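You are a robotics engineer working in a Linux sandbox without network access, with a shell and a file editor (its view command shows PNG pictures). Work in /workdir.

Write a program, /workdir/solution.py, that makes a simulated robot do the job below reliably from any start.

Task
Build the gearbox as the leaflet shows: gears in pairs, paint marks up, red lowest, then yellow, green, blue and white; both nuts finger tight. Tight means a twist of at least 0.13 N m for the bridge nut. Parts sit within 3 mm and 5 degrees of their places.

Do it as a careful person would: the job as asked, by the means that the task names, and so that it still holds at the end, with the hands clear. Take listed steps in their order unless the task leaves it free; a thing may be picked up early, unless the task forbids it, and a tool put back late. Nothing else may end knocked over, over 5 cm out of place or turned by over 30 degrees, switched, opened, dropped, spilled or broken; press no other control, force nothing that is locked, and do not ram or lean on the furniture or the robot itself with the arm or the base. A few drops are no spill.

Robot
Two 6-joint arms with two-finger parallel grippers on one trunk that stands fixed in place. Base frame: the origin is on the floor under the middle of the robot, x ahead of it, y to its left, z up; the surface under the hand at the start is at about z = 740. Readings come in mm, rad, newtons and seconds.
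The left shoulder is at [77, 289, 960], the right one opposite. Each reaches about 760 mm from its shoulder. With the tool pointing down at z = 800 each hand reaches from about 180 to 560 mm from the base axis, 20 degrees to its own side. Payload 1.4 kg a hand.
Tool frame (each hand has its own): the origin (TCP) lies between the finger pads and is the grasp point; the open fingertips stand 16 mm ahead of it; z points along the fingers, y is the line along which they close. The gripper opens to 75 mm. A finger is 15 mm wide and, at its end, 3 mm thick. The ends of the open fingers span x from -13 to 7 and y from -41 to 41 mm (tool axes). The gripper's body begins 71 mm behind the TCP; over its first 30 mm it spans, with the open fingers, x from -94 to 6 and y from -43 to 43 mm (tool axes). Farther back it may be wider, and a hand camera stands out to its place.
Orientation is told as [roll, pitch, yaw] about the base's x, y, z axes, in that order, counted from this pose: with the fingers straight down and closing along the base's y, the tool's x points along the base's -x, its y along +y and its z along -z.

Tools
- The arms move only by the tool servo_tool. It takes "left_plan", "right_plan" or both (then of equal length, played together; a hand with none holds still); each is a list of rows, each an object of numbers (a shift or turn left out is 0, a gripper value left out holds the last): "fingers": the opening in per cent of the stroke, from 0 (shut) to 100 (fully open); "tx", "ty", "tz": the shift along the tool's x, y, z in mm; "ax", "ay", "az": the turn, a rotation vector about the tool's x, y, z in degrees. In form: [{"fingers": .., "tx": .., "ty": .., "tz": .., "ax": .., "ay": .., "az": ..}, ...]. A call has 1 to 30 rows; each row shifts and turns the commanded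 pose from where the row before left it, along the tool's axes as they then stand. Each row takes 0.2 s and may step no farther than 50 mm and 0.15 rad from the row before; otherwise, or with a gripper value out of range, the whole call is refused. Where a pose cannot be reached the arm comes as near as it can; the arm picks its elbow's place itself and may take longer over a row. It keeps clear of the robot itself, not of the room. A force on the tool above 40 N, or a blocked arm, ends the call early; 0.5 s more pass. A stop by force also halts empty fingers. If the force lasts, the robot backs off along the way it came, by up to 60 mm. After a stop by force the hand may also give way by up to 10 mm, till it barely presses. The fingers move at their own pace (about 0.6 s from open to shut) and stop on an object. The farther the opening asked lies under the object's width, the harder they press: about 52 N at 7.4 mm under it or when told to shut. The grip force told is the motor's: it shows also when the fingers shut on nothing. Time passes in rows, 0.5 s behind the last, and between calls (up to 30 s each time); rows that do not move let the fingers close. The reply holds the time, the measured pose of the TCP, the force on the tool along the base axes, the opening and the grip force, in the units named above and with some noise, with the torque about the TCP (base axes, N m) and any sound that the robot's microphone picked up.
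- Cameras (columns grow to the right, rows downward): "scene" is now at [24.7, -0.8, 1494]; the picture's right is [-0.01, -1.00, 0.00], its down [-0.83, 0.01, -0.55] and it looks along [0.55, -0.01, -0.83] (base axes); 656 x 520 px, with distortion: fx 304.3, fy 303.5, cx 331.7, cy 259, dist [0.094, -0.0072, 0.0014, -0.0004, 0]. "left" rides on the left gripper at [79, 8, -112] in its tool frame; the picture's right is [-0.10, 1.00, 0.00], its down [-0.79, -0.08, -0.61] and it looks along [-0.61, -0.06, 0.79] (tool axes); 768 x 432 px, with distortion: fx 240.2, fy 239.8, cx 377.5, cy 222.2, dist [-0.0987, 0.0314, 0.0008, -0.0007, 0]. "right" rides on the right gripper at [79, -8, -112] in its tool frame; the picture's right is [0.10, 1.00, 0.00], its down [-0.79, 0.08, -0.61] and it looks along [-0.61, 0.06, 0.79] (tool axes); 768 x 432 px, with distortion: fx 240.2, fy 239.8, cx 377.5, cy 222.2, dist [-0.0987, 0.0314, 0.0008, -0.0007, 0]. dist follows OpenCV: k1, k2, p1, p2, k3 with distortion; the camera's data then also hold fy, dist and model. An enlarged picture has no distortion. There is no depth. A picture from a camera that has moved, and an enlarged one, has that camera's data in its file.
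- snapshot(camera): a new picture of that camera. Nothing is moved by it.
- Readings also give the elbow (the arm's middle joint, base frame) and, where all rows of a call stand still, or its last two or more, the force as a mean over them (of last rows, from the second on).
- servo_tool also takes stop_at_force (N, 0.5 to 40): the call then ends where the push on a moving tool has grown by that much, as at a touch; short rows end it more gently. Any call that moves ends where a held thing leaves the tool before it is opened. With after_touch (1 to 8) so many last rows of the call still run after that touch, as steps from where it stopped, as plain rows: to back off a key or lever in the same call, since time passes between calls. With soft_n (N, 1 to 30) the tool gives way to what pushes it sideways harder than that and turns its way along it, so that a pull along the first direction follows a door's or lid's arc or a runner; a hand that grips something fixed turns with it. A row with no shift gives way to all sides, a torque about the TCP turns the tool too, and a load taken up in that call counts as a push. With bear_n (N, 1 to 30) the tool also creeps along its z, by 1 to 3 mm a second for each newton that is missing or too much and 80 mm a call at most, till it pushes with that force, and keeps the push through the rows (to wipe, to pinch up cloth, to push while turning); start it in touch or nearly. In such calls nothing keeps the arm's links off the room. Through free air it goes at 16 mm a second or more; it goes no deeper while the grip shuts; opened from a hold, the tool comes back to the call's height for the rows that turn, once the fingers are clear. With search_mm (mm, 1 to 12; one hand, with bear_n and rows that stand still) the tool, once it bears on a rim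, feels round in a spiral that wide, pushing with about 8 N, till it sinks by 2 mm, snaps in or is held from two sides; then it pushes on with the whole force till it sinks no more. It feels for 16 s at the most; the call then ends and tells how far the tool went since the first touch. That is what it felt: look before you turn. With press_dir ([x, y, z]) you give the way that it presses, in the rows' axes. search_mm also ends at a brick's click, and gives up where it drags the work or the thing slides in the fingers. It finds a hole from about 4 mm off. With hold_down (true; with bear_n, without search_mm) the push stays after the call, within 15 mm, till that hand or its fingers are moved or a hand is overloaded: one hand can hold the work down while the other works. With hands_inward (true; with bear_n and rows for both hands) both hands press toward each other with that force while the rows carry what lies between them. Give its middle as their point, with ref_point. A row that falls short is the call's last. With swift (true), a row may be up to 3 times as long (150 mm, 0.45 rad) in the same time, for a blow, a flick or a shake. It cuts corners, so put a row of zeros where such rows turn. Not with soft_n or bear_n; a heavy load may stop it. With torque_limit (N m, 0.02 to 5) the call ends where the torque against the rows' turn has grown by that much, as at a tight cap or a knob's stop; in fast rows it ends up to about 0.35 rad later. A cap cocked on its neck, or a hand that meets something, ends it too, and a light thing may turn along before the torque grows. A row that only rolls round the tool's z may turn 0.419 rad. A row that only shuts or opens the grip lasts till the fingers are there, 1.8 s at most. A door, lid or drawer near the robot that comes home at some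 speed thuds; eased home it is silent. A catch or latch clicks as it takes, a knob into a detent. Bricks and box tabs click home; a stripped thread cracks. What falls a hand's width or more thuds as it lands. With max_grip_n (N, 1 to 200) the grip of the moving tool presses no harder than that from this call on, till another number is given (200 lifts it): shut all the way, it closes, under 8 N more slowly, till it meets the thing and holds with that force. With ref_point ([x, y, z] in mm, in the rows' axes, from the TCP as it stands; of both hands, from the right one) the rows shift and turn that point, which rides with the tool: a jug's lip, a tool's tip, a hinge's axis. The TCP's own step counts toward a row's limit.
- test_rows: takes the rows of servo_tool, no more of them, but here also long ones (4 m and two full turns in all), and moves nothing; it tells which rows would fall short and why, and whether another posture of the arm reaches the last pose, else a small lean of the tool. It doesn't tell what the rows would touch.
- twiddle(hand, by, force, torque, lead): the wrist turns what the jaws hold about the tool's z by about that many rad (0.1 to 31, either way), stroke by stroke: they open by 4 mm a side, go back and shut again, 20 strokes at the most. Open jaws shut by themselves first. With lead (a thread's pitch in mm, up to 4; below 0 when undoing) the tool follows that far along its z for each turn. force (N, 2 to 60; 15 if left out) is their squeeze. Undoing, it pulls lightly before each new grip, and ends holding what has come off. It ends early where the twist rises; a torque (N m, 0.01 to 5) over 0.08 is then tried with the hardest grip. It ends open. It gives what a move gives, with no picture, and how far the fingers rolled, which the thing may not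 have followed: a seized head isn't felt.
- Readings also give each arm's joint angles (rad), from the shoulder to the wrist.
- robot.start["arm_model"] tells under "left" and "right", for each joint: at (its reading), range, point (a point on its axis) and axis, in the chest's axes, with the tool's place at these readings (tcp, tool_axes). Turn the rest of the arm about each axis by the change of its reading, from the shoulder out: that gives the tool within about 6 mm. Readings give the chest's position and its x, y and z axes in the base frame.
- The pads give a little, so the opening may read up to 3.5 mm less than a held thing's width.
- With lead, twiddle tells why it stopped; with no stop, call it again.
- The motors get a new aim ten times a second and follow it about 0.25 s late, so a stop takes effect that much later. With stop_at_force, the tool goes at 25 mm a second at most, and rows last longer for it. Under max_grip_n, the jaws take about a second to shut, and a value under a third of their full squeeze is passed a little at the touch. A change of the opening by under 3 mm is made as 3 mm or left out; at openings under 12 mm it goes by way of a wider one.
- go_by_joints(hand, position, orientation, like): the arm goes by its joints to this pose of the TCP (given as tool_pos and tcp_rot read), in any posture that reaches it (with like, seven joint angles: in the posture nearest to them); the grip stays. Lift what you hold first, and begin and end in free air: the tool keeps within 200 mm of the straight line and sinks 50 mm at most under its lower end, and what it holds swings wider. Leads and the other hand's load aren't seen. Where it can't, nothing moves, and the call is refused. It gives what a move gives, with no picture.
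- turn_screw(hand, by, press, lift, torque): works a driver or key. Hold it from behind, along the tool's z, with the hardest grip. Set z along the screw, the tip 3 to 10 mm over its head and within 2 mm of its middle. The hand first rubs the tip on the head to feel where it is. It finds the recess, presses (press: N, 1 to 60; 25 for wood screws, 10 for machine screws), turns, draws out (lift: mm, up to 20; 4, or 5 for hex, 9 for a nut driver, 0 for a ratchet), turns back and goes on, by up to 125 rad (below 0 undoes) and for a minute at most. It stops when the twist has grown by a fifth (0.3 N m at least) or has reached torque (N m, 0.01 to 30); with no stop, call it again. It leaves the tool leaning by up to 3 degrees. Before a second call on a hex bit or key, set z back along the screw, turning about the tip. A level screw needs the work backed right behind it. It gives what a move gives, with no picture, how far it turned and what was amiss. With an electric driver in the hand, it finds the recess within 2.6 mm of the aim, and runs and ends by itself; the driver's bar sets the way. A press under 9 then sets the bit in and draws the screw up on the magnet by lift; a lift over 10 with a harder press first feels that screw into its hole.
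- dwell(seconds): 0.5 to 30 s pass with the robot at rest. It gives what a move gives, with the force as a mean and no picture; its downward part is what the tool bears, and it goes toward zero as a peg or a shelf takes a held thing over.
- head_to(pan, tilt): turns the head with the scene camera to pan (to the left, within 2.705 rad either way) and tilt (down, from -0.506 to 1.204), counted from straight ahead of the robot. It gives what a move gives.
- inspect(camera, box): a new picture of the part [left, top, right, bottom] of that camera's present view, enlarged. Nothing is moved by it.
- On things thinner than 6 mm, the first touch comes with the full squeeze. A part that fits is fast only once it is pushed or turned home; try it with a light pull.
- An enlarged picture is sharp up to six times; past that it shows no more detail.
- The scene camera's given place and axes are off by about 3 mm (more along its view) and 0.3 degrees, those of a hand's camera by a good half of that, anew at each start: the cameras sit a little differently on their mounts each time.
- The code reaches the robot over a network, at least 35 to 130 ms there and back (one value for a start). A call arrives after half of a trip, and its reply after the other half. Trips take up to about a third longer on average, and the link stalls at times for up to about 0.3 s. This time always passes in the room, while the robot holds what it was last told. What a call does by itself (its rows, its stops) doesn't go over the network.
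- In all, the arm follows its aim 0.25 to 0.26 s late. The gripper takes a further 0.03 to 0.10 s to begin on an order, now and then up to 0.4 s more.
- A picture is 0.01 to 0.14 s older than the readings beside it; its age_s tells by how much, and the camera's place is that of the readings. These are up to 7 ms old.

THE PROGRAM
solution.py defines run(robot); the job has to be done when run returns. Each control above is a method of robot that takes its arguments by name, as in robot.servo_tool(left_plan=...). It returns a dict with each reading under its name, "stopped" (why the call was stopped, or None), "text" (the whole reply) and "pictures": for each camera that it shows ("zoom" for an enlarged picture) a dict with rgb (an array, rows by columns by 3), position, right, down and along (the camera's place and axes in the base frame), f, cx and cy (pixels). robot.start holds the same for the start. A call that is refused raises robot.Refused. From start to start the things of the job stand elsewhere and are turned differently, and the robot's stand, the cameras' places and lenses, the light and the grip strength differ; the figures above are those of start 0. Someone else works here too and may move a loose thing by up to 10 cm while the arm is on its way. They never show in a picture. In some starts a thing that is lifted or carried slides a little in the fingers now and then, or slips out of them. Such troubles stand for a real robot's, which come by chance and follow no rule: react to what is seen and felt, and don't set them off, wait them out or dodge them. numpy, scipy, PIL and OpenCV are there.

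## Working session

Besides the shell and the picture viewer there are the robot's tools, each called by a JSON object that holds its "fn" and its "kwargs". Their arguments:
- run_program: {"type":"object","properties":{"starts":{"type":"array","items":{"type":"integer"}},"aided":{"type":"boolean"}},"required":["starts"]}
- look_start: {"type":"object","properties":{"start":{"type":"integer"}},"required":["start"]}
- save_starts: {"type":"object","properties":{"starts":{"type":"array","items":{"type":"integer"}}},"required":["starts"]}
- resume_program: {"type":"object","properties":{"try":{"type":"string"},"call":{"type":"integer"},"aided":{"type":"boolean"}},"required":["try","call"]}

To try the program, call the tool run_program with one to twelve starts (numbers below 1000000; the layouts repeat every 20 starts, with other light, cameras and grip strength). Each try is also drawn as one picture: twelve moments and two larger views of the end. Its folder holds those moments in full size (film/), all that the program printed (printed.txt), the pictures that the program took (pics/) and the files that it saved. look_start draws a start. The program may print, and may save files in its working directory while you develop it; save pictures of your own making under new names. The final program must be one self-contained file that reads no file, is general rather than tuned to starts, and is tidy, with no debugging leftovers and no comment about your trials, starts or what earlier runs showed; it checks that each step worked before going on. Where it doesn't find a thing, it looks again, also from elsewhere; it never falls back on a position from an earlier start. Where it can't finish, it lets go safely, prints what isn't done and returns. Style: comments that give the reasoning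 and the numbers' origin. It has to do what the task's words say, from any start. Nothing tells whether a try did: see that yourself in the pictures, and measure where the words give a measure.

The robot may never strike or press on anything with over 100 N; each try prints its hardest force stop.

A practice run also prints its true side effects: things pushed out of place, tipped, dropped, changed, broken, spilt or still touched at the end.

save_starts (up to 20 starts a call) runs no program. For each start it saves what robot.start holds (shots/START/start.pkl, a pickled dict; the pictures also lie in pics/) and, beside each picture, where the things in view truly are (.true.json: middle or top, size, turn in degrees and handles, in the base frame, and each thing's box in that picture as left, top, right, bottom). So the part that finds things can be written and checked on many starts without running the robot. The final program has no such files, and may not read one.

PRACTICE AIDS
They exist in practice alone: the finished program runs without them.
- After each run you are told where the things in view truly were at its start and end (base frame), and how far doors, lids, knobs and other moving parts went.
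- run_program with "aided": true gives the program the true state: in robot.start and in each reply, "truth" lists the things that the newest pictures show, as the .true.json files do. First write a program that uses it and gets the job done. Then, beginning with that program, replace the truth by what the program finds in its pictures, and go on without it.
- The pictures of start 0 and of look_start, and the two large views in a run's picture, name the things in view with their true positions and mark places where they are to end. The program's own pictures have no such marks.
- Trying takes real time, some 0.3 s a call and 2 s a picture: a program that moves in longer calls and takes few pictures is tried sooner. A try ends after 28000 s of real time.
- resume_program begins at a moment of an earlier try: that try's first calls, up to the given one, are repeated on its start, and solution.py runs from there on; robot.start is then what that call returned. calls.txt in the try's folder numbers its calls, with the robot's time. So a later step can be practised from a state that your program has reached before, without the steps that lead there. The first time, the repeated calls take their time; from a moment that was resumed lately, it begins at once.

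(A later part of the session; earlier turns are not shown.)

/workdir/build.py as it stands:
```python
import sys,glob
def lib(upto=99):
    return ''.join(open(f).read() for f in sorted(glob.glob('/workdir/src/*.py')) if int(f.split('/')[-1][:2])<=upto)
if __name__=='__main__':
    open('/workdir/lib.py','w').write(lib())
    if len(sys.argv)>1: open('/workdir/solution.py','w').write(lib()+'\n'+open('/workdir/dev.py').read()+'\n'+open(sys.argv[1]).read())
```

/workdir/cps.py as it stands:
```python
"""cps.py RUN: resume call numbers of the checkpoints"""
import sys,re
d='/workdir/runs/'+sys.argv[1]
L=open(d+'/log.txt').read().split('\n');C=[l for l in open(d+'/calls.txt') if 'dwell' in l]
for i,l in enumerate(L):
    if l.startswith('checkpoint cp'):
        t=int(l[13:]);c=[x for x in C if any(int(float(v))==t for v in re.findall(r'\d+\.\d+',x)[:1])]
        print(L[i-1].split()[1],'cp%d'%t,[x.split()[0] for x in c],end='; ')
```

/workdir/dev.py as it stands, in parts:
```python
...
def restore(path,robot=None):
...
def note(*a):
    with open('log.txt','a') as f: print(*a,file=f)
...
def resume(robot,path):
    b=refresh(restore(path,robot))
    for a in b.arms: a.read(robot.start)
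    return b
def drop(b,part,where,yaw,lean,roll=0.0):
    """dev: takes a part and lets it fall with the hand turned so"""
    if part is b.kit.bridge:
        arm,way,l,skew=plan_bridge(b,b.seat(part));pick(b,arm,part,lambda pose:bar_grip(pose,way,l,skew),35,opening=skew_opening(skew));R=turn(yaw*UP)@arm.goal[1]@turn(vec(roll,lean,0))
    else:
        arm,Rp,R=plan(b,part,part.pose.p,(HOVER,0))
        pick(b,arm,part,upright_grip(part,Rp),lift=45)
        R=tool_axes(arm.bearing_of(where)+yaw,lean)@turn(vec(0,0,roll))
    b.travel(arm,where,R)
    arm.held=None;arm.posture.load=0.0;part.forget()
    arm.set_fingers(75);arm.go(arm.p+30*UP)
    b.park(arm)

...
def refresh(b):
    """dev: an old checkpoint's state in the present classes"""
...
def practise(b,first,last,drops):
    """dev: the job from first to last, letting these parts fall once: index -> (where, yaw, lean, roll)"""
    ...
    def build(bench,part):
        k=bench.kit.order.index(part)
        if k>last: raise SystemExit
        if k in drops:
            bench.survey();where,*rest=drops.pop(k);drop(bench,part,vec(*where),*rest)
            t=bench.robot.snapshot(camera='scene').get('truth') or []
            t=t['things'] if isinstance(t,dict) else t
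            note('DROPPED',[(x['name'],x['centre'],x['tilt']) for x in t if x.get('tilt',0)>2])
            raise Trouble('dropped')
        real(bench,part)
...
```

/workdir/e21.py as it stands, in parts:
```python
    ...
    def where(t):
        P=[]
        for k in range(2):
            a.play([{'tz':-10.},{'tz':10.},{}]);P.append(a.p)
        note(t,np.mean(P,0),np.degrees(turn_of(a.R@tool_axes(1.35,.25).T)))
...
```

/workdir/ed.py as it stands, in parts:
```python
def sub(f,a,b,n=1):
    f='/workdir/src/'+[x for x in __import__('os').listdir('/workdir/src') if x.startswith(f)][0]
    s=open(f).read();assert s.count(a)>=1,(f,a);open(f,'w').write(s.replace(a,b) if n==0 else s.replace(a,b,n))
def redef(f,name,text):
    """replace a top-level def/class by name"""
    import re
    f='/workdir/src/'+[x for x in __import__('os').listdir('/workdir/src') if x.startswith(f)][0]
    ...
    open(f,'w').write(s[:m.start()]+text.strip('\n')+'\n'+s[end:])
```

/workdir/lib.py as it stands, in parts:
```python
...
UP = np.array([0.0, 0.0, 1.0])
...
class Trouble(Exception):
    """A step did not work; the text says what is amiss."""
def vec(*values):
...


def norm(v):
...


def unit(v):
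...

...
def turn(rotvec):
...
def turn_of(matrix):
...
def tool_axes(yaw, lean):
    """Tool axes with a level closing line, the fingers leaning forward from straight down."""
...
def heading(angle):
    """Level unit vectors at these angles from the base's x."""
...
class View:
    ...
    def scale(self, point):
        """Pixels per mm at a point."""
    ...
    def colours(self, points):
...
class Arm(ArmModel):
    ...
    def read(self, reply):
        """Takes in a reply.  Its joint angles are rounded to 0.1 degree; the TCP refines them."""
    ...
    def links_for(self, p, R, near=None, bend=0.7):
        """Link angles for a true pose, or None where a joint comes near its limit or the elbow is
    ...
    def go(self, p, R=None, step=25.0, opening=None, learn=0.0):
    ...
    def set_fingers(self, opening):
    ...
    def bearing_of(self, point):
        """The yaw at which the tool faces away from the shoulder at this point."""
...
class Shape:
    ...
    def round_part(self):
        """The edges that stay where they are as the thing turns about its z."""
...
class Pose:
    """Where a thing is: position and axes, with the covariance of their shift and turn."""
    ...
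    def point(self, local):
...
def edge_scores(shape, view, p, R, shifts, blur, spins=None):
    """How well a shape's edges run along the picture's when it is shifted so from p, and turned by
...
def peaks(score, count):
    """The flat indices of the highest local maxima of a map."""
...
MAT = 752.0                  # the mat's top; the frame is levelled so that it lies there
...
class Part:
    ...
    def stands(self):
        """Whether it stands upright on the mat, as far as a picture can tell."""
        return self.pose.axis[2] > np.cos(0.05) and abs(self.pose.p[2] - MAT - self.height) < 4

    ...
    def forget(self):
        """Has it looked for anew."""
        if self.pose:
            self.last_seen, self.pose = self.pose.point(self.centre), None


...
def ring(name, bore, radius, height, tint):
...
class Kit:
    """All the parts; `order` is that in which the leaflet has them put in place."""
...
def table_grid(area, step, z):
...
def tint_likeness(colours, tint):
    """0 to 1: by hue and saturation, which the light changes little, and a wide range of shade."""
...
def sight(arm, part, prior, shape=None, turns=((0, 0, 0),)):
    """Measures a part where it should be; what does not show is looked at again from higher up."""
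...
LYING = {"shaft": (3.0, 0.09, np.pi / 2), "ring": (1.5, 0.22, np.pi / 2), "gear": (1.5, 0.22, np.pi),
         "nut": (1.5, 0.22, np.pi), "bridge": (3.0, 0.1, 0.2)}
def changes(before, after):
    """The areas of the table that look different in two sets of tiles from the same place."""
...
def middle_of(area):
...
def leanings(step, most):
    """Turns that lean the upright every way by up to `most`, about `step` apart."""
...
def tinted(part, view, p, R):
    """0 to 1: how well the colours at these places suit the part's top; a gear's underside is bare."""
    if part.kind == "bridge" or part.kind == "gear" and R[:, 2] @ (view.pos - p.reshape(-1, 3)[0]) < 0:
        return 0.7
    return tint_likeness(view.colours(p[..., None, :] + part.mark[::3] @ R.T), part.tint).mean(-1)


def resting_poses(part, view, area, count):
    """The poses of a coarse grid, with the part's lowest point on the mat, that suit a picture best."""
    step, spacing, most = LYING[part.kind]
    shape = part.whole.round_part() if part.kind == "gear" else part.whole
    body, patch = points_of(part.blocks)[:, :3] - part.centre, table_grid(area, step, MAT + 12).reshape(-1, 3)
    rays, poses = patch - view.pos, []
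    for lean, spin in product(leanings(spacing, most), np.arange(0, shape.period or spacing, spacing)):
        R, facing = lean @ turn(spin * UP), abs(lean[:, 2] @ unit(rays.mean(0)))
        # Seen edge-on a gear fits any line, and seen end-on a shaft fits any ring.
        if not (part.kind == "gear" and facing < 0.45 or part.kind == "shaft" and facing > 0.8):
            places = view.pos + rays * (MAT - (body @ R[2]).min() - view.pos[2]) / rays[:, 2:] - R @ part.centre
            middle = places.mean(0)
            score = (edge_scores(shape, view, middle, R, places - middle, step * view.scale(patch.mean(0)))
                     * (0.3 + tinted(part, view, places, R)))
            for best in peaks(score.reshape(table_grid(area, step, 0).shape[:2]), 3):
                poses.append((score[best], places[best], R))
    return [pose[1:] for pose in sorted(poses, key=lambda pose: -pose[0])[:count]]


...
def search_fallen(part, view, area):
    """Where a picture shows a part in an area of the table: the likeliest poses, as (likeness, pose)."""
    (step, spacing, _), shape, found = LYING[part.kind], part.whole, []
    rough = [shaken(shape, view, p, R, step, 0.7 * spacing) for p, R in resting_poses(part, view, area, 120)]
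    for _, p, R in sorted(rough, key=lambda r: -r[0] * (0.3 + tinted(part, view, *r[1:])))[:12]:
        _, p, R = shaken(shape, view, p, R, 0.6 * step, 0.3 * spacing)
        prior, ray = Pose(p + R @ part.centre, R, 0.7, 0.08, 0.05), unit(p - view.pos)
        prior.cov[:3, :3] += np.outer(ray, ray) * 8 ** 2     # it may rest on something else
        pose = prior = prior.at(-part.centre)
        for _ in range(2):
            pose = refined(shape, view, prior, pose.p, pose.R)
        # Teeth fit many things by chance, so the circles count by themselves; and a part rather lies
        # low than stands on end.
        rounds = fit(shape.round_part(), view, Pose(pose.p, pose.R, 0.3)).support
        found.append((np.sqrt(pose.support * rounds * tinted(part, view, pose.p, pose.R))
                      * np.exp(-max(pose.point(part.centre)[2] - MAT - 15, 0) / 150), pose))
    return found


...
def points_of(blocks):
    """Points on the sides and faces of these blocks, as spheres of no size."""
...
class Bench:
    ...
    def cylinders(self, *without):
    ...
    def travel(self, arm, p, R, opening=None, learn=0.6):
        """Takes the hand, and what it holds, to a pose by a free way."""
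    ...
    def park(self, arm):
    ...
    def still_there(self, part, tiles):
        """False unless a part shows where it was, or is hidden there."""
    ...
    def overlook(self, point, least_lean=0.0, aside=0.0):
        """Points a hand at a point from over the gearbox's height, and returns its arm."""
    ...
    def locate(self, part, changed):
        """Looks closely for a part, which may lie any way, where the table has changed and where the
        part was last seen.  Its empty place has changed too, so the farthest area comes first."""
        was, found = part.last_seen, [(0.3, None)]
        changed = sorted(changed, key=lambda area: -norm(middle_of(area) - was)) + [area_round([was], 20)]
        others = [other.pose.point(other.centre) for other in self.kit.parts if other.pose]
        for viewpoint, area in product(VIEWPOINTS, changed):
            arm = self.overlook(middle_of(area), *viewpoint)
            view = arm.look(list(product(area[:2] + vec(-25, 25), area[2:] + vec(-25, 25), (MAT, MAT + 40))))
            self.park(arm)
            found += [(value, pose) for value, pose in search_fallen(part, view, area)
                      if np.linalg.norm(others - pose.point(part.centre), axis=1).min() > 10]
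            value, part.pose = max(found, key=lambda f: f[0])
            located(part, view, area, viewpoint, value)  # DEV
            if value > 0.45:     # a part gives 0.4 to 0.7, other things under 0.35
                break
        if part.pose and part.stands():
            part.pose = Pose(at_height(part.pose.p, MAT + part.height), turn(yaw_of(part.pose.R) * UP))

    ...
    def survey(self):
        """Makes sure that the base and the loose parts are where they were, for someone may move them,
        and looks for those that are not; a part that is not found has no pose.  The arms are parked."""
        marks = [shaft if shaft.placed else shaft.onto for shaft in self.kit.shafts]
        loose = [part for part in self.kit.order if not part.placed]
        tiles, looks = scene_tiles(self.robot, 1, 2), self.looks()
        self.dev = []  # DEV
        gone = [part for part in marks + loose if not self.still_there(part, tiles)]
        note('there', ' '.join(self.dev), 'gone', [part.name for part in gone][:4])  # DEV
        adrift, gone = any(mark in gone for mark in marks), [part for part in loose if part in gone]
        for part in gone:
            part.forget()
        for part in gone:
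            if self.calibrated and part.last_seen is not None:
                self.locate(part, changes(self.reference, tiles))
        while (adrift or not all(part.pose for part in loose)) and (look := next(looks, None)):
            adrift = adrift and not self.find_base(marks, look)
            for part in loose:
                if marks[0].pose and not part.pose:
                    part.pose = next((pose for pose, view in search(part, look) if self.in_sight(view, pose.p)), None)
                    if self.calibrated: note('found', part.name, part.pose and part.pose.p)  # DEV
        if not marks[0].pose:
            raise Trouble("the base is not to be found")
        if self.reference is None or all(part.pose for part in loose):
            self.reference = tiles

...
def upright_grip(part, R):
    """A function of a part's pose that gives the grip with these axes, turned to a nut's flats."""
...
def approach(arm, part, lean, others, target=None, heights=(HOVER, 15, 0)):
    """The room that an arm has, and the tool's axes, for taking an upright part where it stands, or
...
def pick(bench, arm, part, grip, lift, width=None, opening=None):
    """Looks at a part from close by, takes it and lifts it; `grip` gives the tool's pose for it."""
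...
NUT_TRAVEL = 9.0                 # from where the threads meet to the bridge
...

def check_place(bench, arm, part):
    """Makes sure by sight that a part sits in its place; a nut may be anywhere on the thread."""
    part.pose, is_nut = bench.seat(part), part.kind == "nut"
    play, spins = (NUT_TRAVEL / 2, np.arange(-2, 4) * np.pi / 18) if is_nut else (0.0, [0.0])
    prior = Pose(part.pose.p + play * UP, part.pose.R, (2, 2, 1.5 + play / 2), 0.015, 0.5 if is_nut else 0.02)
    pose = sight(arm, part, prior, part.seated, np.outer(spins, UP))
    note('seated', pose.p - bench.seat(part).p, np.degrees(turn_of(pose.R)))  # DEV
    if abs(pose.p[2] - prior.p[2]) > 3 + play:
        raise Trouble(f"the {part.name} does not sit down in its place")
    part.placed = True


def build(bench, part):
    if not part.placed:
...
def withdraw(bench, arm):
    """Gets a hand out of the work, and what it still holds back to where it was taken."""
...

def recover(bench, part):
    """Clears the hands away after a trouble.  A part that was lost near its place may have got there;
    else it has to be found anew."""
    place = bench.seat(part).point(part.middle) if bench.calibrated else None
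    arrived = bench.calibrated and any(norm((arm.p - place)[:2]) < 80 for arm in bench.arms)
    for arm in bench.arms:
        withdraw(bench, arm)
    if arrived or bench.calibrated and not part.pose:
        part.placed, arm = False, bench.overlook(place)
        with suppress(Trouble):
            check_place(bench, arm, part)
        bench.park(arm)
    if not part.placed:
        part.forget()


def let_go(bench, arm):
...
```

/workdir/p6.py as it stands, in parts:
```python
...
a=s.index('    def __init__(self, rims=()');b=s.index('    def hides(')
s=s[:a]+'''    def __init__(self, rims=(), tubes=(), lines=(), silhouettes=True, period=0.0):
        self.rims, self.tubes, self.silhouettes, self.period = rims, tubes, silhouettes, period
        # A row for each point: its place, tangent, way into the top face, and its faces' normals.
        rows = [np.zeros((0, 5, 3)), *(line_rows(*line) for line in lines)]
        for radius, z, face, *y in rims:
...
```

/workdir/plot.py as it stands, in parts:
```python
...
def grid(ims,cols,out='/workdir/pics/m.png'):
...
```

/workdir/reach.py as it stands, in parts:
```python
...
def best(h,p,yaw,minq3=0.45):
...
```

```bash
cd /workdir; grep -vE "^(  obs|checkpoint|settle|still)" runs/043_start42/log.txt | cut -c1-190
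```

```text
== 1 thick shaft 0
there 0.63 0.75 0.76 0.75 0.72 0.64 0.74 0.63 0.76 0.57 0.75 0.61 0.69 0.74 0.81 0.78 0.79 0.73 0.61 0.63 gone []
plan right 7.5 lean 0.45 yaws [0.01 0.01]
   like thick shaft 0.71
   at err [ 1.02 -0.25 -0.14] rot [-0.15 -0.11  0.1 ] F [-0.3  0.   1.1] gap 38.1
held thick shaft [-0.15 -1.51  0.01] [-0.3   0.04  0.18] gap 21.4
DROPPED [('thick gear shaft', [458.0, -235.0, 781.0], 95)]
TROUBLE dropped [(array([268.54, 443.97, 995.8 ]), 27.2), (array([ 270.47, -448.79, 1002.39]), 74.6)] None
== 1 thick shaft 2
   like thick shaft 0.13
   like thick shaft 0.14
there 0.64 0.75 0.75 0.72 0.64 0.72 0.65 0.76 0.58 0.02 0.62 0.68 0.74 0.80 0.77 0.79 0.73 0.61 0.63 gone ['thick shaft', 'green dark gear']
locate 1 thick shaft [ 564.  666. -356. -226.] (0.0, 0.0) 0.30 None None
locate 2 thick shaft [ 370.  566. -286. -166.] (0.0, 0.0) 0.44 [ 459.09 -234.4   777.49] tilt 78
locate 3 thick shaft [456. 496. -74. -34.] (0.0, 0.0) 0.44 [ 459.09 -234.4   777.49] tilt 78
locate 4 thick shaft [ 564.  666. -356. -226.] (0.45, 0.8) 0.44 [ 459.09 -234.4   777.49] tilt 78
locate 5 thick shaft [ 370.  566. -286. -166.] (0.45, 0.8) 0.50 [ 462.15 -230.19  777.  ] tilt 83
locate 6 green dark gear [ 564.  666. -356. -226.] (0.0, 0.0) 0.30 None None
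locate 7 green dark gear [ 370.  566. -286. -166.] (0.0, 0.0) 0.30 None None
locate 8 green dark gear [ 472.  512. -256. -216.] (0.0, 0.0) 0.30 None None
locate 9 green dark gear [ 564.  666. -356. -226.] (0.45, 0.8) 0.30 None None
locate 10 green dark gear [ 370.  566. -286. -166.] (0.45, 0.8) 0.30 None None
locate 11 green dark gear [ 472.  512. -256. -216.] (0.45, 0.8) 0.37 [ 485.29 -235.95  761.59] tilt 0
locate 12 green dark gear [ 564.  666. -356. -226.] (0.45, -0.8) 0.37 [ 485.29 -235.95  761.59] tilt 0
locate 13 green dark gear [ 370.  566. -286. -166.] (0.45, -0.8) 0.37 [ 485.29 -235.95  761.59] tilt 0
locate 14 green dark gear [ 472.  512. -256. -216.] (0.45, -0.8) 0.37 [ 485.29 -235.95  761.59] tilt 0
waist grip right 4.9 11 0.55 [0.76 0.2  0.62] 156
   like thick shaft 0.32
   at err [-0.04 -0.11 -1.28] rot [-0.05 -0.01  0.13] F [-0.7 -0.1  3.4] gap 37.8
   like thick shaft 0.56
handed [-4.11 -4.69  1.22] [-0.56 -0.15  0.69]
   at err [ 0.5  -0.23  1.97] rot [-0.25 -0.47 -0.14] F [-3.3  3.2  0.8] gap 34.2
held thick shaft [ 0.06  0.73 -0.08] [-0.42  2.78  0.38] gap 21.4
   like thick bearing 0.70
held thick shaft [ 0.22  0.14 -0.39] [ 0.06 -0.15 -0.04] gap 21.4
line_up 0.7 at 10
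   lower err [-0.39 -0.56  0.51] rot [-0.14 -0.07  0.08] F [ 1.6 -1.7 -2.3] gap 21.4
   lower err [-0.56  0.22  2.83] rot [-0.21 -0.21  0.09] F [ 2.8 -3.3 -1.8] gap 21.4
   like thick shaft 0.72
seated [ 1.17 -1.2   0.68] [0.02 0.31 0.25]
== 2 thin collar 165
there 0.63 0.53 0.74 0.72 0.64 0.73 0.65 0.76 0.58 0.71 0.62 0.69 0.75 0.80 0.78 0.80 0.61 0.63 gone []
plan left 10.5 lean 0.15 yaws [-0.68 -0.68]
   like thin collar 0.49
   at err [ 0.6   0.05 -0.29] rot [-0.17 -0.08 -0.15] F [-0.5  0.1  2.2] gap 49.3
held thin collar [ 0.29  0.84 -0.19] [-0.13  0.73  0.08] gap 31.7
DROPPED [('thick gear shaft', [475.0, -54.0, 834.0], 180)]
TROUBLE dropped [(array([268.9 , 443.92, 996.56]), 74.9), (array([ 268.63, -447.14,  999.83]), 46.4)] None
== 2 thin collar 167
   like thin collar 0.02
   like thin collar 0.02
there 0.63 0.53 0.72 0.64 0.74 0.63 0.76 0.58 0.72 0.62 0.68 0.76 0.80 0.78 0.80 0.63 0.64 gone ['thin collar']
locate 15 thin collar [324. 386.  33.  98.] (0.0, 0.0) 0.30 None None
locate 16 thin collar [386. 451.  56. 120.] (0.0, 0.0) 0.65 [424.47  86.71 755.82] tilt 1
plan left 5.2 lean 0.65 yaws [-0.29 -0.12]
   like thin collar 0.71
   at err [ 1.99 -1.09 -0.46] rot [-0.25 -0.41  0.26] F [ 0.5 -0.4  1.6] gap 49.0
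held thin collar [ 0.44  0.89 -0.23] [-0.39  0.27  0.3 ] gap 31.4
vantage [0. 0. 0.]
   like thin shaft 0.68
held thin collar [ 0.09  0.06 -0.13] [-0.17  0.06  0.14] gap 31.4
line_up 0.7 at 19
   lower err [ 0.07 -0.24  1.78] rot [-0.03 -0.02 -0.02] F [-1.2  1.3  0.8] gap 31.4
   lower err [ 0.19 -0.36  0.64] rot [ 0.06  0.1  -0.03] F [1.  0.  1.5] gap 31.4
   like thin collar 0.60
seated [-1.29 -0.13  0.56] [-0.02  0.15  0.25]
== 3 thick collar 182
there 0.63 0.51 0.72 0.64 0.72 0.63 0.76 0.58 0.72 0.61 0.69 0.75 0.80 0.78 0.80 0.60 0.64 gone []
plan right 8.5 lean 0.35 yaws [0.53 1.04]
   like thick collar 0.74
   at err [ 0.07 -0.28 -0.63] rot [0.11 0.01 0.16] F [-0.2  0.7  1.7] gap 54.4
held thick collar [ 0.21 -1.59 -0.19] [ 0.2   0.37 -0.08] gap 36.5
vantage [10.  0. 10.]
   like thick shaft 0.74
held thick collar [ 0.05  0.   -0.1 ] [-0.02  0.05  0.01] gap 36.5
line_up 0.4 at 16
   lower err [0.57 0.08 0.79] rot [ 0.07 -0.09 -0.05] F [4.1 2.5 1.1] gap 36.5
   lower err [0.73 0.03 3.55] rot [ 0.04 -0.16  0.  ] F [ 0.9 -1.1  2.1] gap 36.5
   like thick collar 0.48
seated [-0.13 -0.3  -0.07] [-0.04 -0.07  0.25]
== 4 red bright gear 185
there 0.63 0.52 0.65 0.74 0.65 0.76 0.58 0.71 0.62 0.69 0.76 0.79 0.79 0.81 0.63 0.63 gone []
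plan left 10.5 lean 0.15 yaws [-0.14 -0.14]
   like red bright gear 0.55
   at err [ 1.14 -1.21  0.45] rot [-0.02  0.01 -0.14] F [ 0.9 -0.6  2.2] gap 46.4
held red bright gear [-0.15  0.99  0.04] [ 0.1   0.01 -0.02] gap 28.8
DROPPED [('thick gear shaft', [475.0, -54.0, 834.0], 180)]
TROUBLE dropped [(array([268.74, 444.31, 996.99]), 74.6), (array([ 270.38, -448.02,  998.32]), 47.4)] None
== 4 red bright gear 186
   like red bright gear 0.01
   like red bright gear 0.01
there 0.62 0.53 0.73 0.63 0.76 0.58 0.72 0.62 0.69 0.76 0.80 0.78 0.78 0.56 0.02 gone ['red bright gear', 'nut by the thick shaft']
locate 17 red bright gear [403. 538. 279. 356.] (0.0, 0.0) 0.66 [482.06 315.91 765.19] tilt 2
locate 18 nut by the thick shaft [452. 526. 202. 279.] (0.0, 0.0) 0.30 None None
locate 19 nut by the thick shaft [403. 538. 279. 356.] (0.0, 0.0) 0.60 [435.73 328.38 757.82] tilt 4
plan left 5.9 lean 0.45 yaws [ 0.04 -0.12]
   like red bright gear 0.60
   at err [0.72 0.02 0.43] rot [ 0.02  0.13 -0.11] F [-0.7  0.1  1.1] gap 45.4
held red bright gear [ 0.17  0.86 -0.11] [-0.09  0.19  0.05] gap 28.8
vantage [  0. -10.  10.]
   like thin shaft 0.75
held red bright gear [ 0.05  0.01 -0.06] [ 0.05  0.01 -0.03] gap 28.8
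line_up 0.5 at 26
   lower err [-0.13  0.18  2.28] rot [-0.1  -0.02  0.17] F [ 3.8 -4.1  0.7] gap 28.8
   lower err [-0.34  0.45  5.99] rot [-0.28 -0.31  0.08] F [-0.1  0.2  1. ] gap 28.8
   like red bright gear 0.54
seated [-1.2  -0.06 -0.73] [0.06 0.15 0.25]
== 5 red dark gear 275
there 0.62 0.54 0.73 0.63 0.76 0.57 0.72 0.62 0.69 0.76 0.80 0.78 0.79 0.63 0.57 gone []
plan right 10.5 lean 0.15 yaws [0.23 0.23]
   like red dark gear 0.59
   at err [0.41 0.17 0.28] rot [-0.1  -0.09  0.01] F [-0.2  0.2  2.1] gap 51.5
held red dark gear [-0.05 -1.53 -0.16] [ 0.17  0.04 -0.02] gap 34.2
DROPPED [('thick gear shaft', [475.0, -54.0, 834.0], 180), ('red marked dark gear', [492.0, -213.0, 776.0], 21)]
TROUBLE dropped [(array([268.54, 444.89, 997.57]), 39.7), (array([ 271.25, -448.74,  996.43]), 74.9)] None
== 5 red dark gear 277
   like red dark gear 0.02
   like red dark gear 0.02
there 0.61 0.54 0.64 0.76 0.58 0.01 0.64 0.68 0.76 0.80 0.79 0.78 0.63 0.58 gone ['red dark gear', 'green dark gear']
locate 20 red dark gear [ 308.  560. -285. -146.] (0.0, 0.0) 0.52 [ 495.16 -211.    774.03] tilt 21
locate 21 green dark gear [ 308.  560. -285. -146.] (0.0, 0.0) 0.30 None None
locate 22 green dark gear [ 465.  505. -256. -216.] (0.0, 0.0) 0.30 None None
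locate 23 green dark gear [ 308.  560. -285. -146.] (0.45, 0.8) 0.46 [ 326.97 -252.85  791.01] tilt 92
top grip right 1.9 3
   like red dark gear 0.73
   at err [0.31 0.23 0.41] rot [-0.02 -0.    0.06] F [-0.3  0.6  1.9] gap 50.9
held red dark gear [ 0.38 -1.47 -0.09] [-0.09 -0.39  0.05] gap 34.2
vantage [10.  0. 10.]
   like thick shaft 0.77
held red dark gear [-0.23 -0.58  1.63] [-0.08 24.71 -0.64] gap 34.2
line_up 0.5 at 30
   lower err [ 4.53  2.01 19.41] rot [ 2.08 -2.95 -0.47] F [-2.2 -0.3  1. ] gap 34.2
vantage [0. 0. 0.]
   like thick shaft 0.52
held red dark gear [ 0.62  0.59 -1.59] [-0.01 -7.47  0.02] gap 34.2
line_up 0.5 at 28
   lower err [ 6.3   4.21 17.64] rot [ 1.5  -2.3  -0.43] F [ 0.3 -0.5 -0.1] gap 34.2
vantage [0. 0. 0.]
   like thick shaft 0.61
held red dark gear [ 0.2  -0.07 -0.75] [-0.28 -8.76  0.24] gap 34.2
line_up 0.3 at 29
   lower err [0.12 1.18 5.08] rot [ 0.3  -0.37 -0.07] F [ 0.6 -0.8 -2.3] gap 34.2
   lower err [-0.85  0.46  3.76] rot [ 0.05 -0.23 -0.14] F [-0.2  0.8 -2.4] gap 34.2
   like red dark gear 0.36
seated [-0.62  0.27  0.87] [-0.13  0.14  0.25]
== 6 yellow bright gear 349
```

```bash
cd /workdir; cat > showloc.py <<'EOF'
import sys,cv2
from plot import *
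grid([cv2.resize(cv2.imread('%s/loc/%03d.jpg'%(sys.argv[1],int(k))),(768,432)) for k in sys.argv[2:]],2)
EOF
python3 showloc.py runs/043_start42 2 5 20 23
```

```text
(no output)
```

View /workdir/pics/m.png

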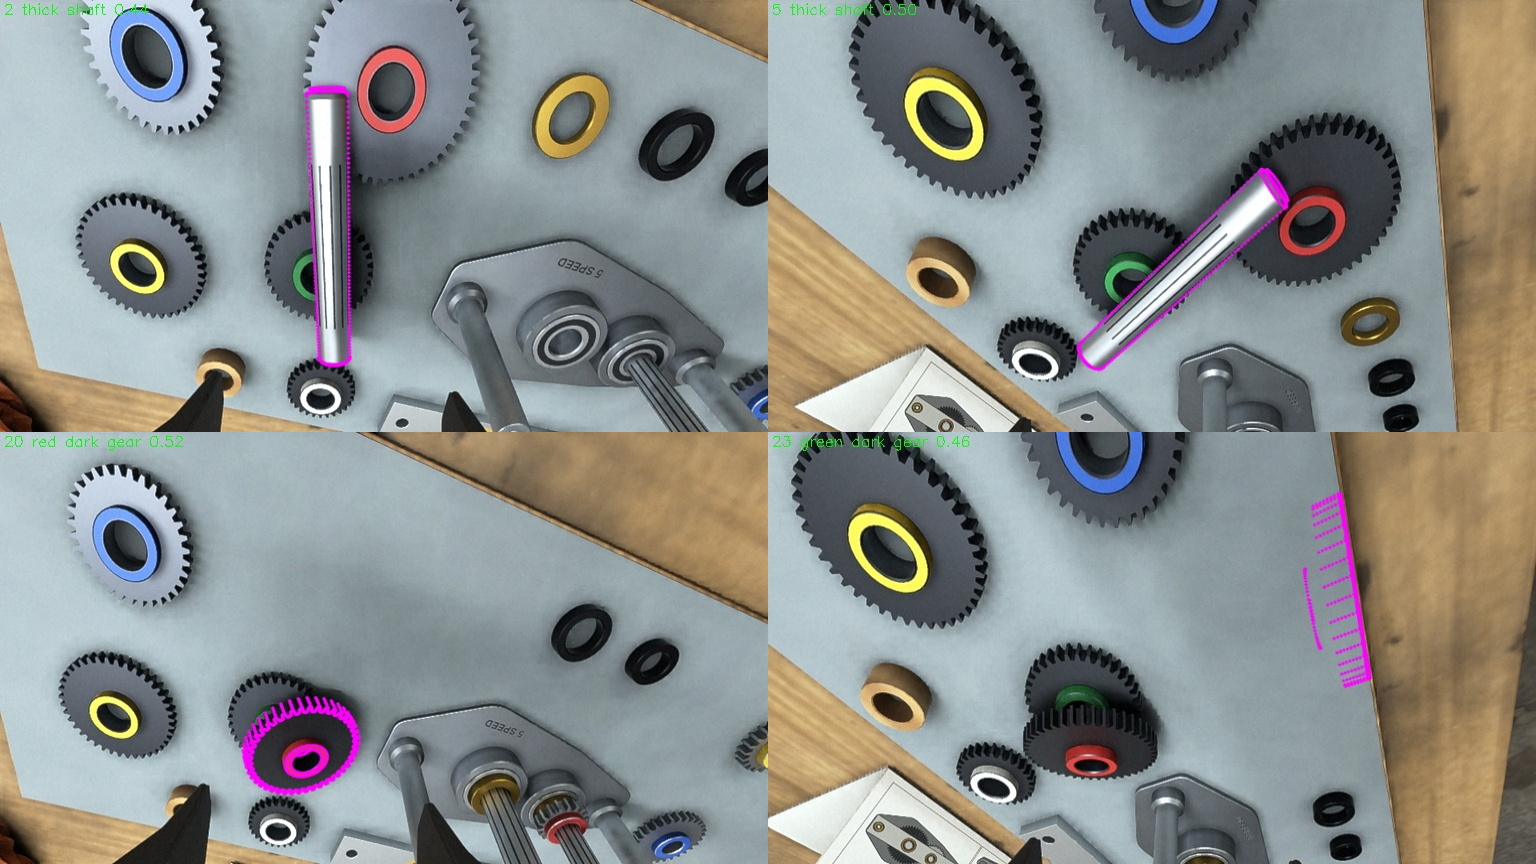

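```bash
cd /workdir; cat > t50.py <<'EOF'
exec(open('off.py').read())
K=Kit();part=K.shafts[1];ims=[]
def unroll(view,pose,r):
    eye=(view.pos-pose.p)@pose.R;a0=np.arctan2(eye[1],eye[0])
    z=np.arange(8,-163,-0.125);a=a0+np.linspace(-1.3,1.3,200)
    P=pose.point(r*heading(a)[:,None]+z[None,:,None]*UP)
    im=np.uint8(view.colours(P))[...,::-1].copy()
    for zz in range(0,-156,-5): x=int((8-zz)*8);cv2.line(im,(x,0),(x,14 if zz%25==0 else 6),(255,0,255),1)
    return im
for k in (2,5):
    name,view,area=restore('runs/043_start42/loc/%03d.pkl'%k)
    v,pose=max(search_fallen(part,view,area),key=lambda f:f[0]);print(v,pose.p,pose.axis)
    ims.append(unroll(view,pose,11))
for k in range(1,14):
    try: shape,prior,turns,view,pose=restore('runs/043_start42/obs/%03d.pkl'%k)
    except Exception as e: continue
    print(k,pose.p,pose.axis,pose.support,shape.tubes[:1])
    if k in(1,6,7): ims.append(unroll(view,pose,11))
cv2.imwrite('pics/m.png',np.vstack(ims))
EOF
python3 t50.py
```

```text
0.43505603728907105 [ 531.55 -211.97  793.39] [0.93 0.29 0.21]
0.5041800676059414 [ 535.99 -208.58  786.27] [0.95 0.28 0.12]
1 [ 592.23 -293.82  906.81] [0. 0. 1.] 0.7149211926692726 [(-1, 11.0, -120, -2)]
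2 [ 590.87 -295.27  947.05] [ 0.01 -0.    1.  ] 0.7208488142224676 [(-1, 11.0, -120, -2)]
3 [ 589.83 -294.24  791.98] [ 0.01 -0.01  1.  ] 0.7077635176760594 [(-1, 11.0, 2, 60)]
4 [482.25 -55.13 914.04] [0. 0. 1.] 0.1367275006913826 [(-1, 11.0, -12, -2)]
5 [468.8  -53.44 909.77] [ 0. -0.  1.] 0.14825503829247355 [(-1, 11.0, -12, -2)]
6 [ 538.75 -211.    785.9 ] [0.95 0.28 0.12] 0.3243702242045125 [(-1, 11.0, np.float64(-153.0), np.float64(-122.8))]
7 [ 447.52   -3.61 1024.13] [-0.01  1.   -0.01] 0.5649360427195987 [(-1, 11.0, -120, -2)]
8 [ 447.57   -4.65 1028.13] [-0.04  1.    0.  ] 0.24649640097720327 [(-1, 11.0, -120, -2)]
9 [ 460.81 -159.35 1027.81] [-0.08  1.    0.  ] 0.38072106572676245 [(-1, 11.0, 2, 60)]
10 [ 446.55   -5.28 1026.08] [ 0.02  1.   -0.  ] 0.6561319773768272 [(-1, 11.0, -120, -2)]
11 [ 440.59 -160.01 1025.81] [0.03 1.   0.  ] 0.7080442484659775 [(-1, 11.0, 2, 60)]
12 [476.27 -51.61 781.74] [ 0. -0.  1.] 0.7089354958517363 ()
13 [474.28 -54.34 977.72] [-0.01 -0.    1.  ] 0.6606690567577886 [(-1, 11.0, -120, -2)]
```

View /workdir/pics/m.png

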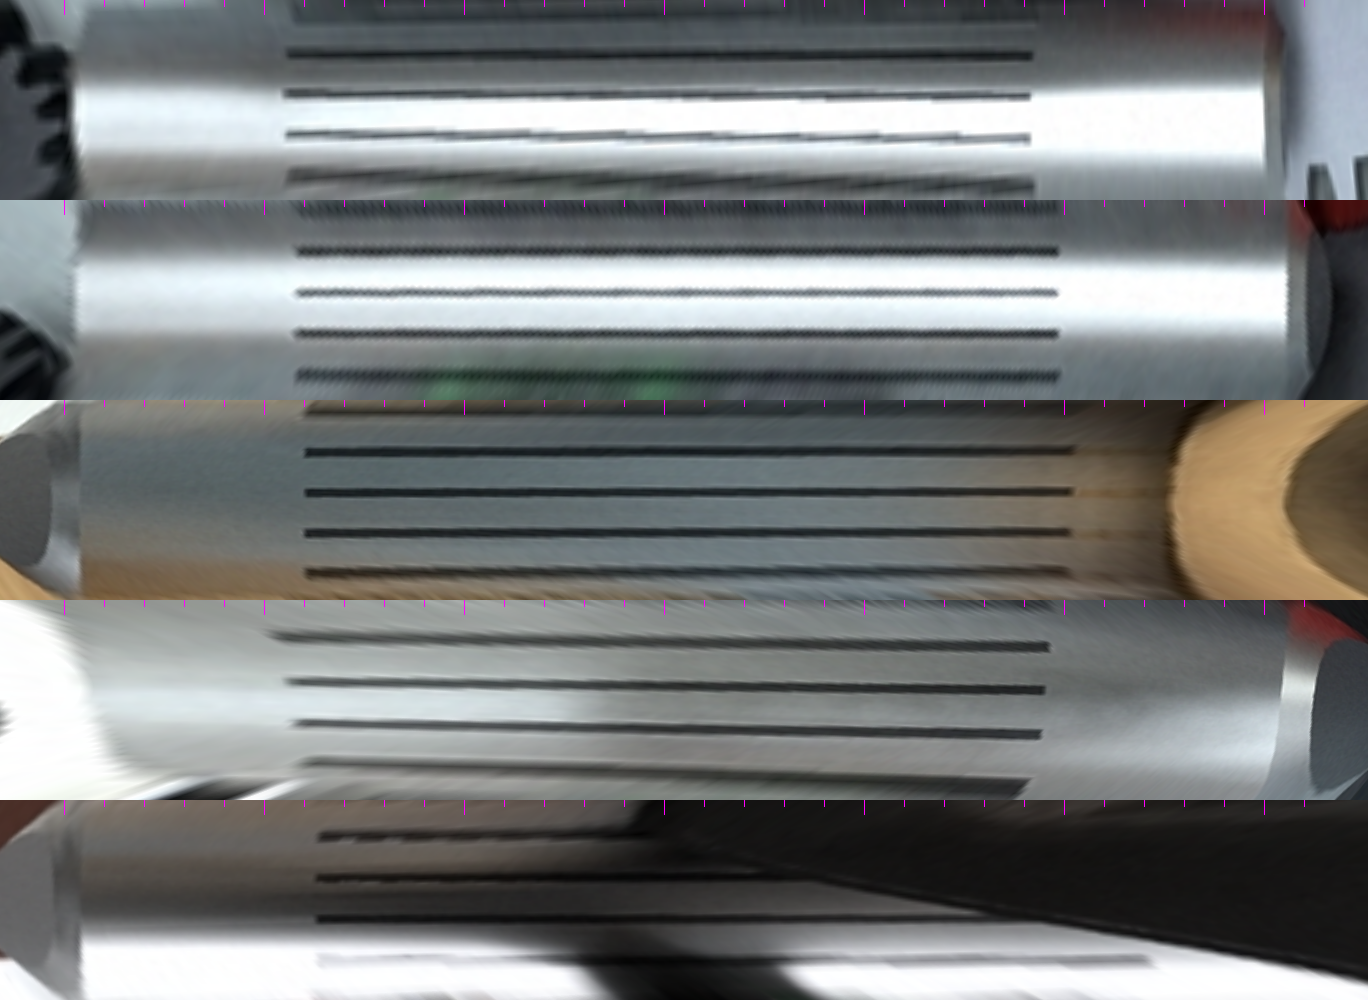

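```bash
cd /workdir; cat > /tmp/e4.py <<'EOF'
import sys; sys.path.insert(0,'/workdir')
from ed import *
sub('45','np.cos(0.05) and','np.cos(0.09) and')
redef('52','resting_poses','''
def telling(part, view, p, R):
    """Whether a fit at this pose would mean anything: seen edge-on a gear fits any line, and seen
    end-on a shaft fits any ring."""
    facing = np.abs(unit(view.pos - p) @ R[:, 2])
    return facing > 0.4 if part.kind == "gear" else facing < (0.8 if part.kind == "shaft" else 1.1)


def resting_poses(part, view, area, count):
    """The poses of a coarse grid, with the part's lowest point on the mat, that suit a picture best."""
    step, spacing, most = LYING[part.kind]
    shape = part.whole.round_part() if part.kind == "gear" else part.whole
    body, rays = points_of(part.blocks)[:, :3] - part.centre, table_grid(area, step, MAT + 12) - view.pos
    blur, poses = step * view.scale(middle_of(area)), []
    for lean, spin in product(leanings(spacing, most), np.arange(0, shape.period or spacing, spacing)):
        R = lean @ turn(spin * UP)
        places = view.pos + rays * (MAT - (body @ R[2]).min() - view.pos[2]) / rays[..., 2:] - R @ part.centre
        middle, usable = places.mean((0, 1)), telling(part, view, places, R)
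        if usable.any():
            score = (edge_scores(shape, view, middle, R, places - middle, blur)
                     * (0.3 + tinted(part, view, places, R)) * usable)
            poses += [(score.flat[i], places.reshape(-1, 3)[i], R) for i in peaks(score, 3)]
    return [pose[1:] for pose in sorted(poses, key=lambda pose: -pose[0])[:count]]
''')
sub('52','''    if part.kind == "bridge" or part.kind == "gear" and R[:, 2] @ (view.pos - p.reshape(-1, 3)[0]) < 0:
        return 0.7
    return tint_likeness(view.colours(p[..., None, :] + part.mark[::3] @ R.T), part.tint).mean(-1)
''','''    shows = (part.kind != "bridge") & ((view.pos - p) @ R[:, 2] > (0 if part.kind == "gear" else -np.inf))
    return np.where(shows, tint_likeness(view.colours(p[..., None, :] + part.mark[::3] @ R.T), part.tint).mean(-1), 0.7)
''')
sub('52','''        found.append((np.sqrt(pose.support * rounds * tinted(part, view, pose.p, pose.R))
''','''        found.append((np.sqrt(pose.support * rounds * tinted(part, view, pose.p, pose.R)) * telling(part, view, pose.p, pose.R)
''')
sub('60','''        gone = [part for part in marks + loose if not self.still_there(part, tiles)]
        note('there', ' '.join(self.dev), 'gone', [part.name for part in gone][:4])  # DEV
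        adrift, gone = any(mark in gone for mark in marks), [part for part in loose if part in gone]
        for part in gone:
            part.forget()
        for part in gone:
            if self.calibrated and part.last_seen is not None:
                self.locate(part, changes(self.reference, tiles))
''','''        adrift = not all(self.still_there(mark, tiles) for mark in marks)
        for part in loose:       # one that has fallen is found first, for it may hide the others
            if not self.still_there(part, tiles):
                note('gone', part.name)  # DEV
                part.forget()
                if self.calibrated and part.last_seen is not None:
                    self.locate(part, changes(self.reference, tiles))
        note('there', ' '.join(self.dev), 'adrift' * adrift)  # DEV
''')
sub('60','''        others = [other.pose.point(other.centre) for other in self.kit.parts if other.pose]
''','''        twins = [other.pose.point(other.centre) for other in self.kit.parts if other.pose and other.shape is part.shape]
''')
sub('60','''                      if np.linalg.norm(others - pose.point(part.centre), axis=1).min() > 10]''','''                      if all(norm(twin - pose.point(part.centre)) > 10 for twin in twins)]''')
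redef('90','recover','''
def recover(bench, part):
    """Clears the hands away after a trouble.  A part that was lost near its place may have got there;
    else it has to be found anew."""
    place = bench.seat(part).point(part.middle) if bench.calibrated else None
    look = bench.calibrated and (not part.pose or any(norm((arm.p - place)[:2]) < 80 for arm in bench.arms))
    for arm in bench.arms:
        withdraw(bench, arm)
    if look or not part.placed:
        part.forget()
    if look:
        arm = bench.overlook(place)
        with suppress(Trouble):
            check_place(bench, arm, part)
        bench.park(arm)
''')
sub('45','''        if self.pose:
            self.last_seen, self.pose = self.pose.point(self.centre), None
''','''        if self.pose:
            self.last_seen, self.pose, self.placed = self.pose.point(self.centre), None, False
''')
redef('90','check_place','''
def check_place(bench, arm, part):
    """Makes sure by sight that a part sits in its place; a nut may be anywhere on the thread."""
    part.forget()
    seat, is_nut = bench.seat(part), part.kind == "nut"
    play, spins = (NUT_TRAVEL / 2, np.arange(-2, 4) * np.pi / 18) if is_nut else (0.0, [0.0])
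    prior = Pose(seat.p + play * UP, seat.R, (2, 2, 1.5 + play / 2), 0.015, 0.5 if is_nut else 0.02)
    pose = sight(arm, part, prior, part.seated, np.outer(spins, UP))
    note('seated', pose.p - seat.p, np.degrees(turn_of(pose.R)))  # DEV
    if abs(pose.p[2] - prior.p[2]) > 3 + play:
        raise Trouble(f"the {part.name} does not sit down in its place")
    part.placed = True
''')
EOF
python3 /tmp/e4.py; python3 build.py; python3 t46.py; cat > t51.py <<'EOF'
exec(open('off.py').read())
b=refresh(restore('runs/040_start42/cp268.pkl'));a=b.arms[0]
print(a.chain.limits.T)
for x in (420,480,540,600):
  print(x,[ (z,max([l for l in np.arange(1,3,.1) if a.links_for(vec(x,220,z),tool_axes(a.bearing_of(vec(x,220,z)),l),bend=.5) is not None],default=0).__round__(1)) for z in (860,900,950,1000)])
EOF
python3 t51.py
```

```text
nut by the thick shaft 18.5s 0.43 0.53 [429 327 764] 110 | 0.42 0.54 [428 327 767] 107 | 0.40 0.50 [428 327 768] 108 | 0.38 0.48 [428 327 768] 107
nut by the thin shaft 16.3s 0.70 0.76 [546 323 757] 3 | 0.70 0.76 [546 323 757] 3 | 0.70 0.79 [545 323 758] 1 | 0.69 0.79 [545 323 758] 1
red bright gear 7.4s 0.70 0.86 [489 250 765] 179 | 0.70 0.83 [488 250 765] 179 | 0.70 0.85 [489 249 765] 179 | 0.69 0.83 [488 249 765] 178
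yellow bright gear 7.6s 0.44 0.64 [478 129 772] 31 | 0.44 0.63 [478 129 773] 32 | 0.44 0.64 [478 129 772] 31 | 0.43 0.64 [477 129 773] 32
thin collar 3.9s 0.67 0.69 [423  53 756] 1 | 0.67 0.69 [423  53 756] 1 | 0.66 0.69 [423  53 756] 1 | 0.66 0.68 [423  53 756] 1
green bright gear 8.1s 0.68 0.85 [567 166 762] 0 | 0.67 0.84 [567 166 762] 0 | 0.67 0.85 [567 166 762] 1 | 0.67 0.85 [567 166 762] 0
yellow dark gear 7.6s 0.60 0.56 [ 557 -346  762] 0 | 0.51 0.48 [ 556 -346  764] 2 | 0.43 0.38 [ 555 -346  767] 3 | 0.30 0.24 [ 553 -346  771] 5
white dark gear 7.6s 0.68 0.77 [ 488 -271  773] 25 | 0.68 0.78 [ 488 -271  773] 26 | 0.67 0.78 [ 488 -271  773] 26 | 0.67 0.76 [ 489 -271  772] 25
thick collar 3.4s 0.72 0.72 [ 503 -160  759] 9 | 0.71 0.72 [ 503 -160  758] 9 | 0.70 0.71 [ 503 -160  758] 9 | 0.70 0.70 [ 503 -160  758] 9
red dark gear 7.2s 0.66 0.77 [ 434 -168  765] 4 | 0.65 0.77 [ 434 -168  765] 3 | 0.64 0.76 [ 434 -168  766] 3 | 0.33 0.33 [ 435 -168  765] 167
thick shaft 14.9s 0.23 0.23 [ 500 -318  768] 86 | 0.23 0.24 [ 502 -319  760] 92 | 0.22 0.23 [ 501 -320  766] 87 | 0.22 0.34 [ 476 -325  820] 34
[[-2.58 -1.54  0.03 -1.54  0.03 -2.06]
 [ 3.02  2.06  3.05  1.54  3.11  2.06]]
420 [(860, np.float64(1.3)), (900, np.float64(1.4)), (950, np.float64(1.5)), (1000, np.float64(1.7))]
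480 [(860, np.float64(1.4)), (900, np.float64(1.4)), (950, np.float64(1.6)), (1000, np.float64(1.7))]
540 [(860, np.float64(1.4)), (900, np.float64(1.5)), (950, np.float64(1.6)), (1000, np.float64(1.7))]
600 [(860, np.float64(1.5)), (900, np.float64(1.6)), (950, np.float64(1.7)), (1000, np.float64(1.8))]
```

```bash
cd /workdir; python3 - <<'EOF'
s=open('dev.py').read()
s=s.replace("""        pick(b,arm,part,upright_grip(part,Rp),lift=45)
""","""        if roll: Rp=max((approach(arm,part,l,b.cylinders(part)) for l in (0.7,0.6)),key=lambda a:a[0]>1)[1]
        pick(b,arm,part,upright_grip(part,Rp),lift=45)
""")
s=s.replace("b.travel(arm,where,R)\n    arm.held=None","b.travel(arm,where+60*UP,R@turn(vec(0,0,-roll)));arm.go(where+60*UP,R);arm.go(where,R)\n    arm.held=None")
s=s.replace("arm.set_fingers(75);arm.go(arm.p+30*UP)","arm.set_fingers(75);arm.go(arm.p+60*UP);arm.go(arm.goal[0],R@turn(vec(0,0,-roll)))")
s=s.replace("if x.get('tilt',0)>2","if x.get('tilt',0)>2 and x['centre'][2]<830")
open('dev.py','w').write(s)
EOF
python3 cps.py 043_start42
cat > e28.py <<'EOF'
def run(robot):
    b=resume(robot,'/workdir/runs/040_start42/cp521.pkl')
    practise(b,6,9,{6:((480,270,900),0.1,1.3,1.95),7:((470,-270,910),0,1.35,-1.95),8:((480,270,900),0.1,1.3,-1.95),9:((470,-250,910),0,1.35,1.95)})
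EOF
python3 build.py e28.py
```

```text
1 cp270 ['168']; 1 cp300 ['189']; 2 cp719 ['325']; 2 cp755 ['345']; 3 cp860 ['397']; 4 cp911 ['429']; 4 cp949 ['451']; 5 cp1116 ['511']; 5 cp1154 ['534']; 6 cp1366 ['619']; 
```

{"fn": "resume_program", "kwargs": {"try": "040_start42", "call": 324, "aided": true}}

```text
start 42: the program ran to its end; ended at 1109 s after 300 calls; force stops 0; side effects: dark gear yellow was dropped, not set down; bright gear green was dropped, not set down; bright gear yellow was dropped, not set down; dark gear green was dropped, not set down; picture: runs/044_start42/film.png
truly, at the start (base frame, mm): thin gear shaft middle [590.0, 225.0, 829.0], turned -90.0 degrees; small thrust collar middle [360.0, 65.0, 756.0], turned -90.0 degrees; red marked bright gear middle [495.0, 240.0, 761.0], turned -90.0 degrees; yellow marked bright gear middle [375.0, 150.0, 761.0], turned -90.0 degrees; green marked bright gear middle [585.0, 150.0, 761.0], turned -90.0 degrees; blue marked bright gear middle [485.0, 160.0, 761.0], turned -90.0 degrees; white marked bright gear middle [390.0, 250.0, 761.0], turned -90.0 degrees; small shaft sleeve middle [355.0, 0.0, 758.0], turned -90.0 degrees; thick gear shaft middle [590.0, -295.0, 829.0], turned -90.0 degrees; large thrust collar middle [360.0, -125.0, 756.0], turned -90.0 degrees; red marked dark gear middle [375.0, -225.0, 761.0], turned -90.0 degrees; yellow marked dark gear middle [510.0, -355.0, 761.0], turned -90.0 degrees; green marked dark gear middle [490.0, -235.0, 761.0], turned -90.0 degrees; blue marked dark gear middle [395.0, -345.0, 761.0], turned -90.0 degrees; white marked dark gear middle [587.0, -210.0, 761.0], turned -90.0 degrees; large shaft sleeve middle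 [355.0, -60.0, 758.0], turned -90.0 degrees
truly, at the end (base frame, mm): thin gear shaft middle [475.0, 8.0, 834.0], turned -118.0 degrees; small thrust collar middle [475.0, 8.0, 786.0], turned -116.0 degrees; red marked bright gear middle [475.0, 8.0, 799.0], turned -89.0 degrees; yellow marked bright gear middle [475.0, 8.0, 818.0], turned 128.0 degrees; green marked bright gear middle [475.0, 8.0, 837.0], turned 42.0 degrees; blue marked bright gear middle [485.0, 160.0, 761.0], turned -90.0 degrees; white marked bright gear middle [390.0, 250.0, 761.0], turned -90.0 degrees; small shaft sleeve middle [355.0, 0.0, 758.0], turned -90.0 degrees; thick gear shaft middle [475.0, -54.0, 834.0], turned -60.0 degrees; large thrust collar middle [475.0, -54.0, 786.0], turned -61.0 degrees; red marked dark gear middle [475.0, -54.0, 799.0], turned -44.0 degrees; yellow marked dark gear middle [475.0, -54.0, 818.0], turned 77.0 degrees; green marked dark gear middle [475.0, -54.0, 837.0], turned 173.0 degrees; blue marked dark gear middle [395.0, -345.0, 761.0], turned -90.0 degrees; white marked dark gear middle [587.0, -210.0, 761.0], turned -90.0 degrees; large shaft sleeve middle [355.0, -60.0, 758.0], turned -90.0 degrees
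yellow bright gear: dropped
yellow dark gear: dropped
green bright gear: dropped
green dark gear: dropped
```

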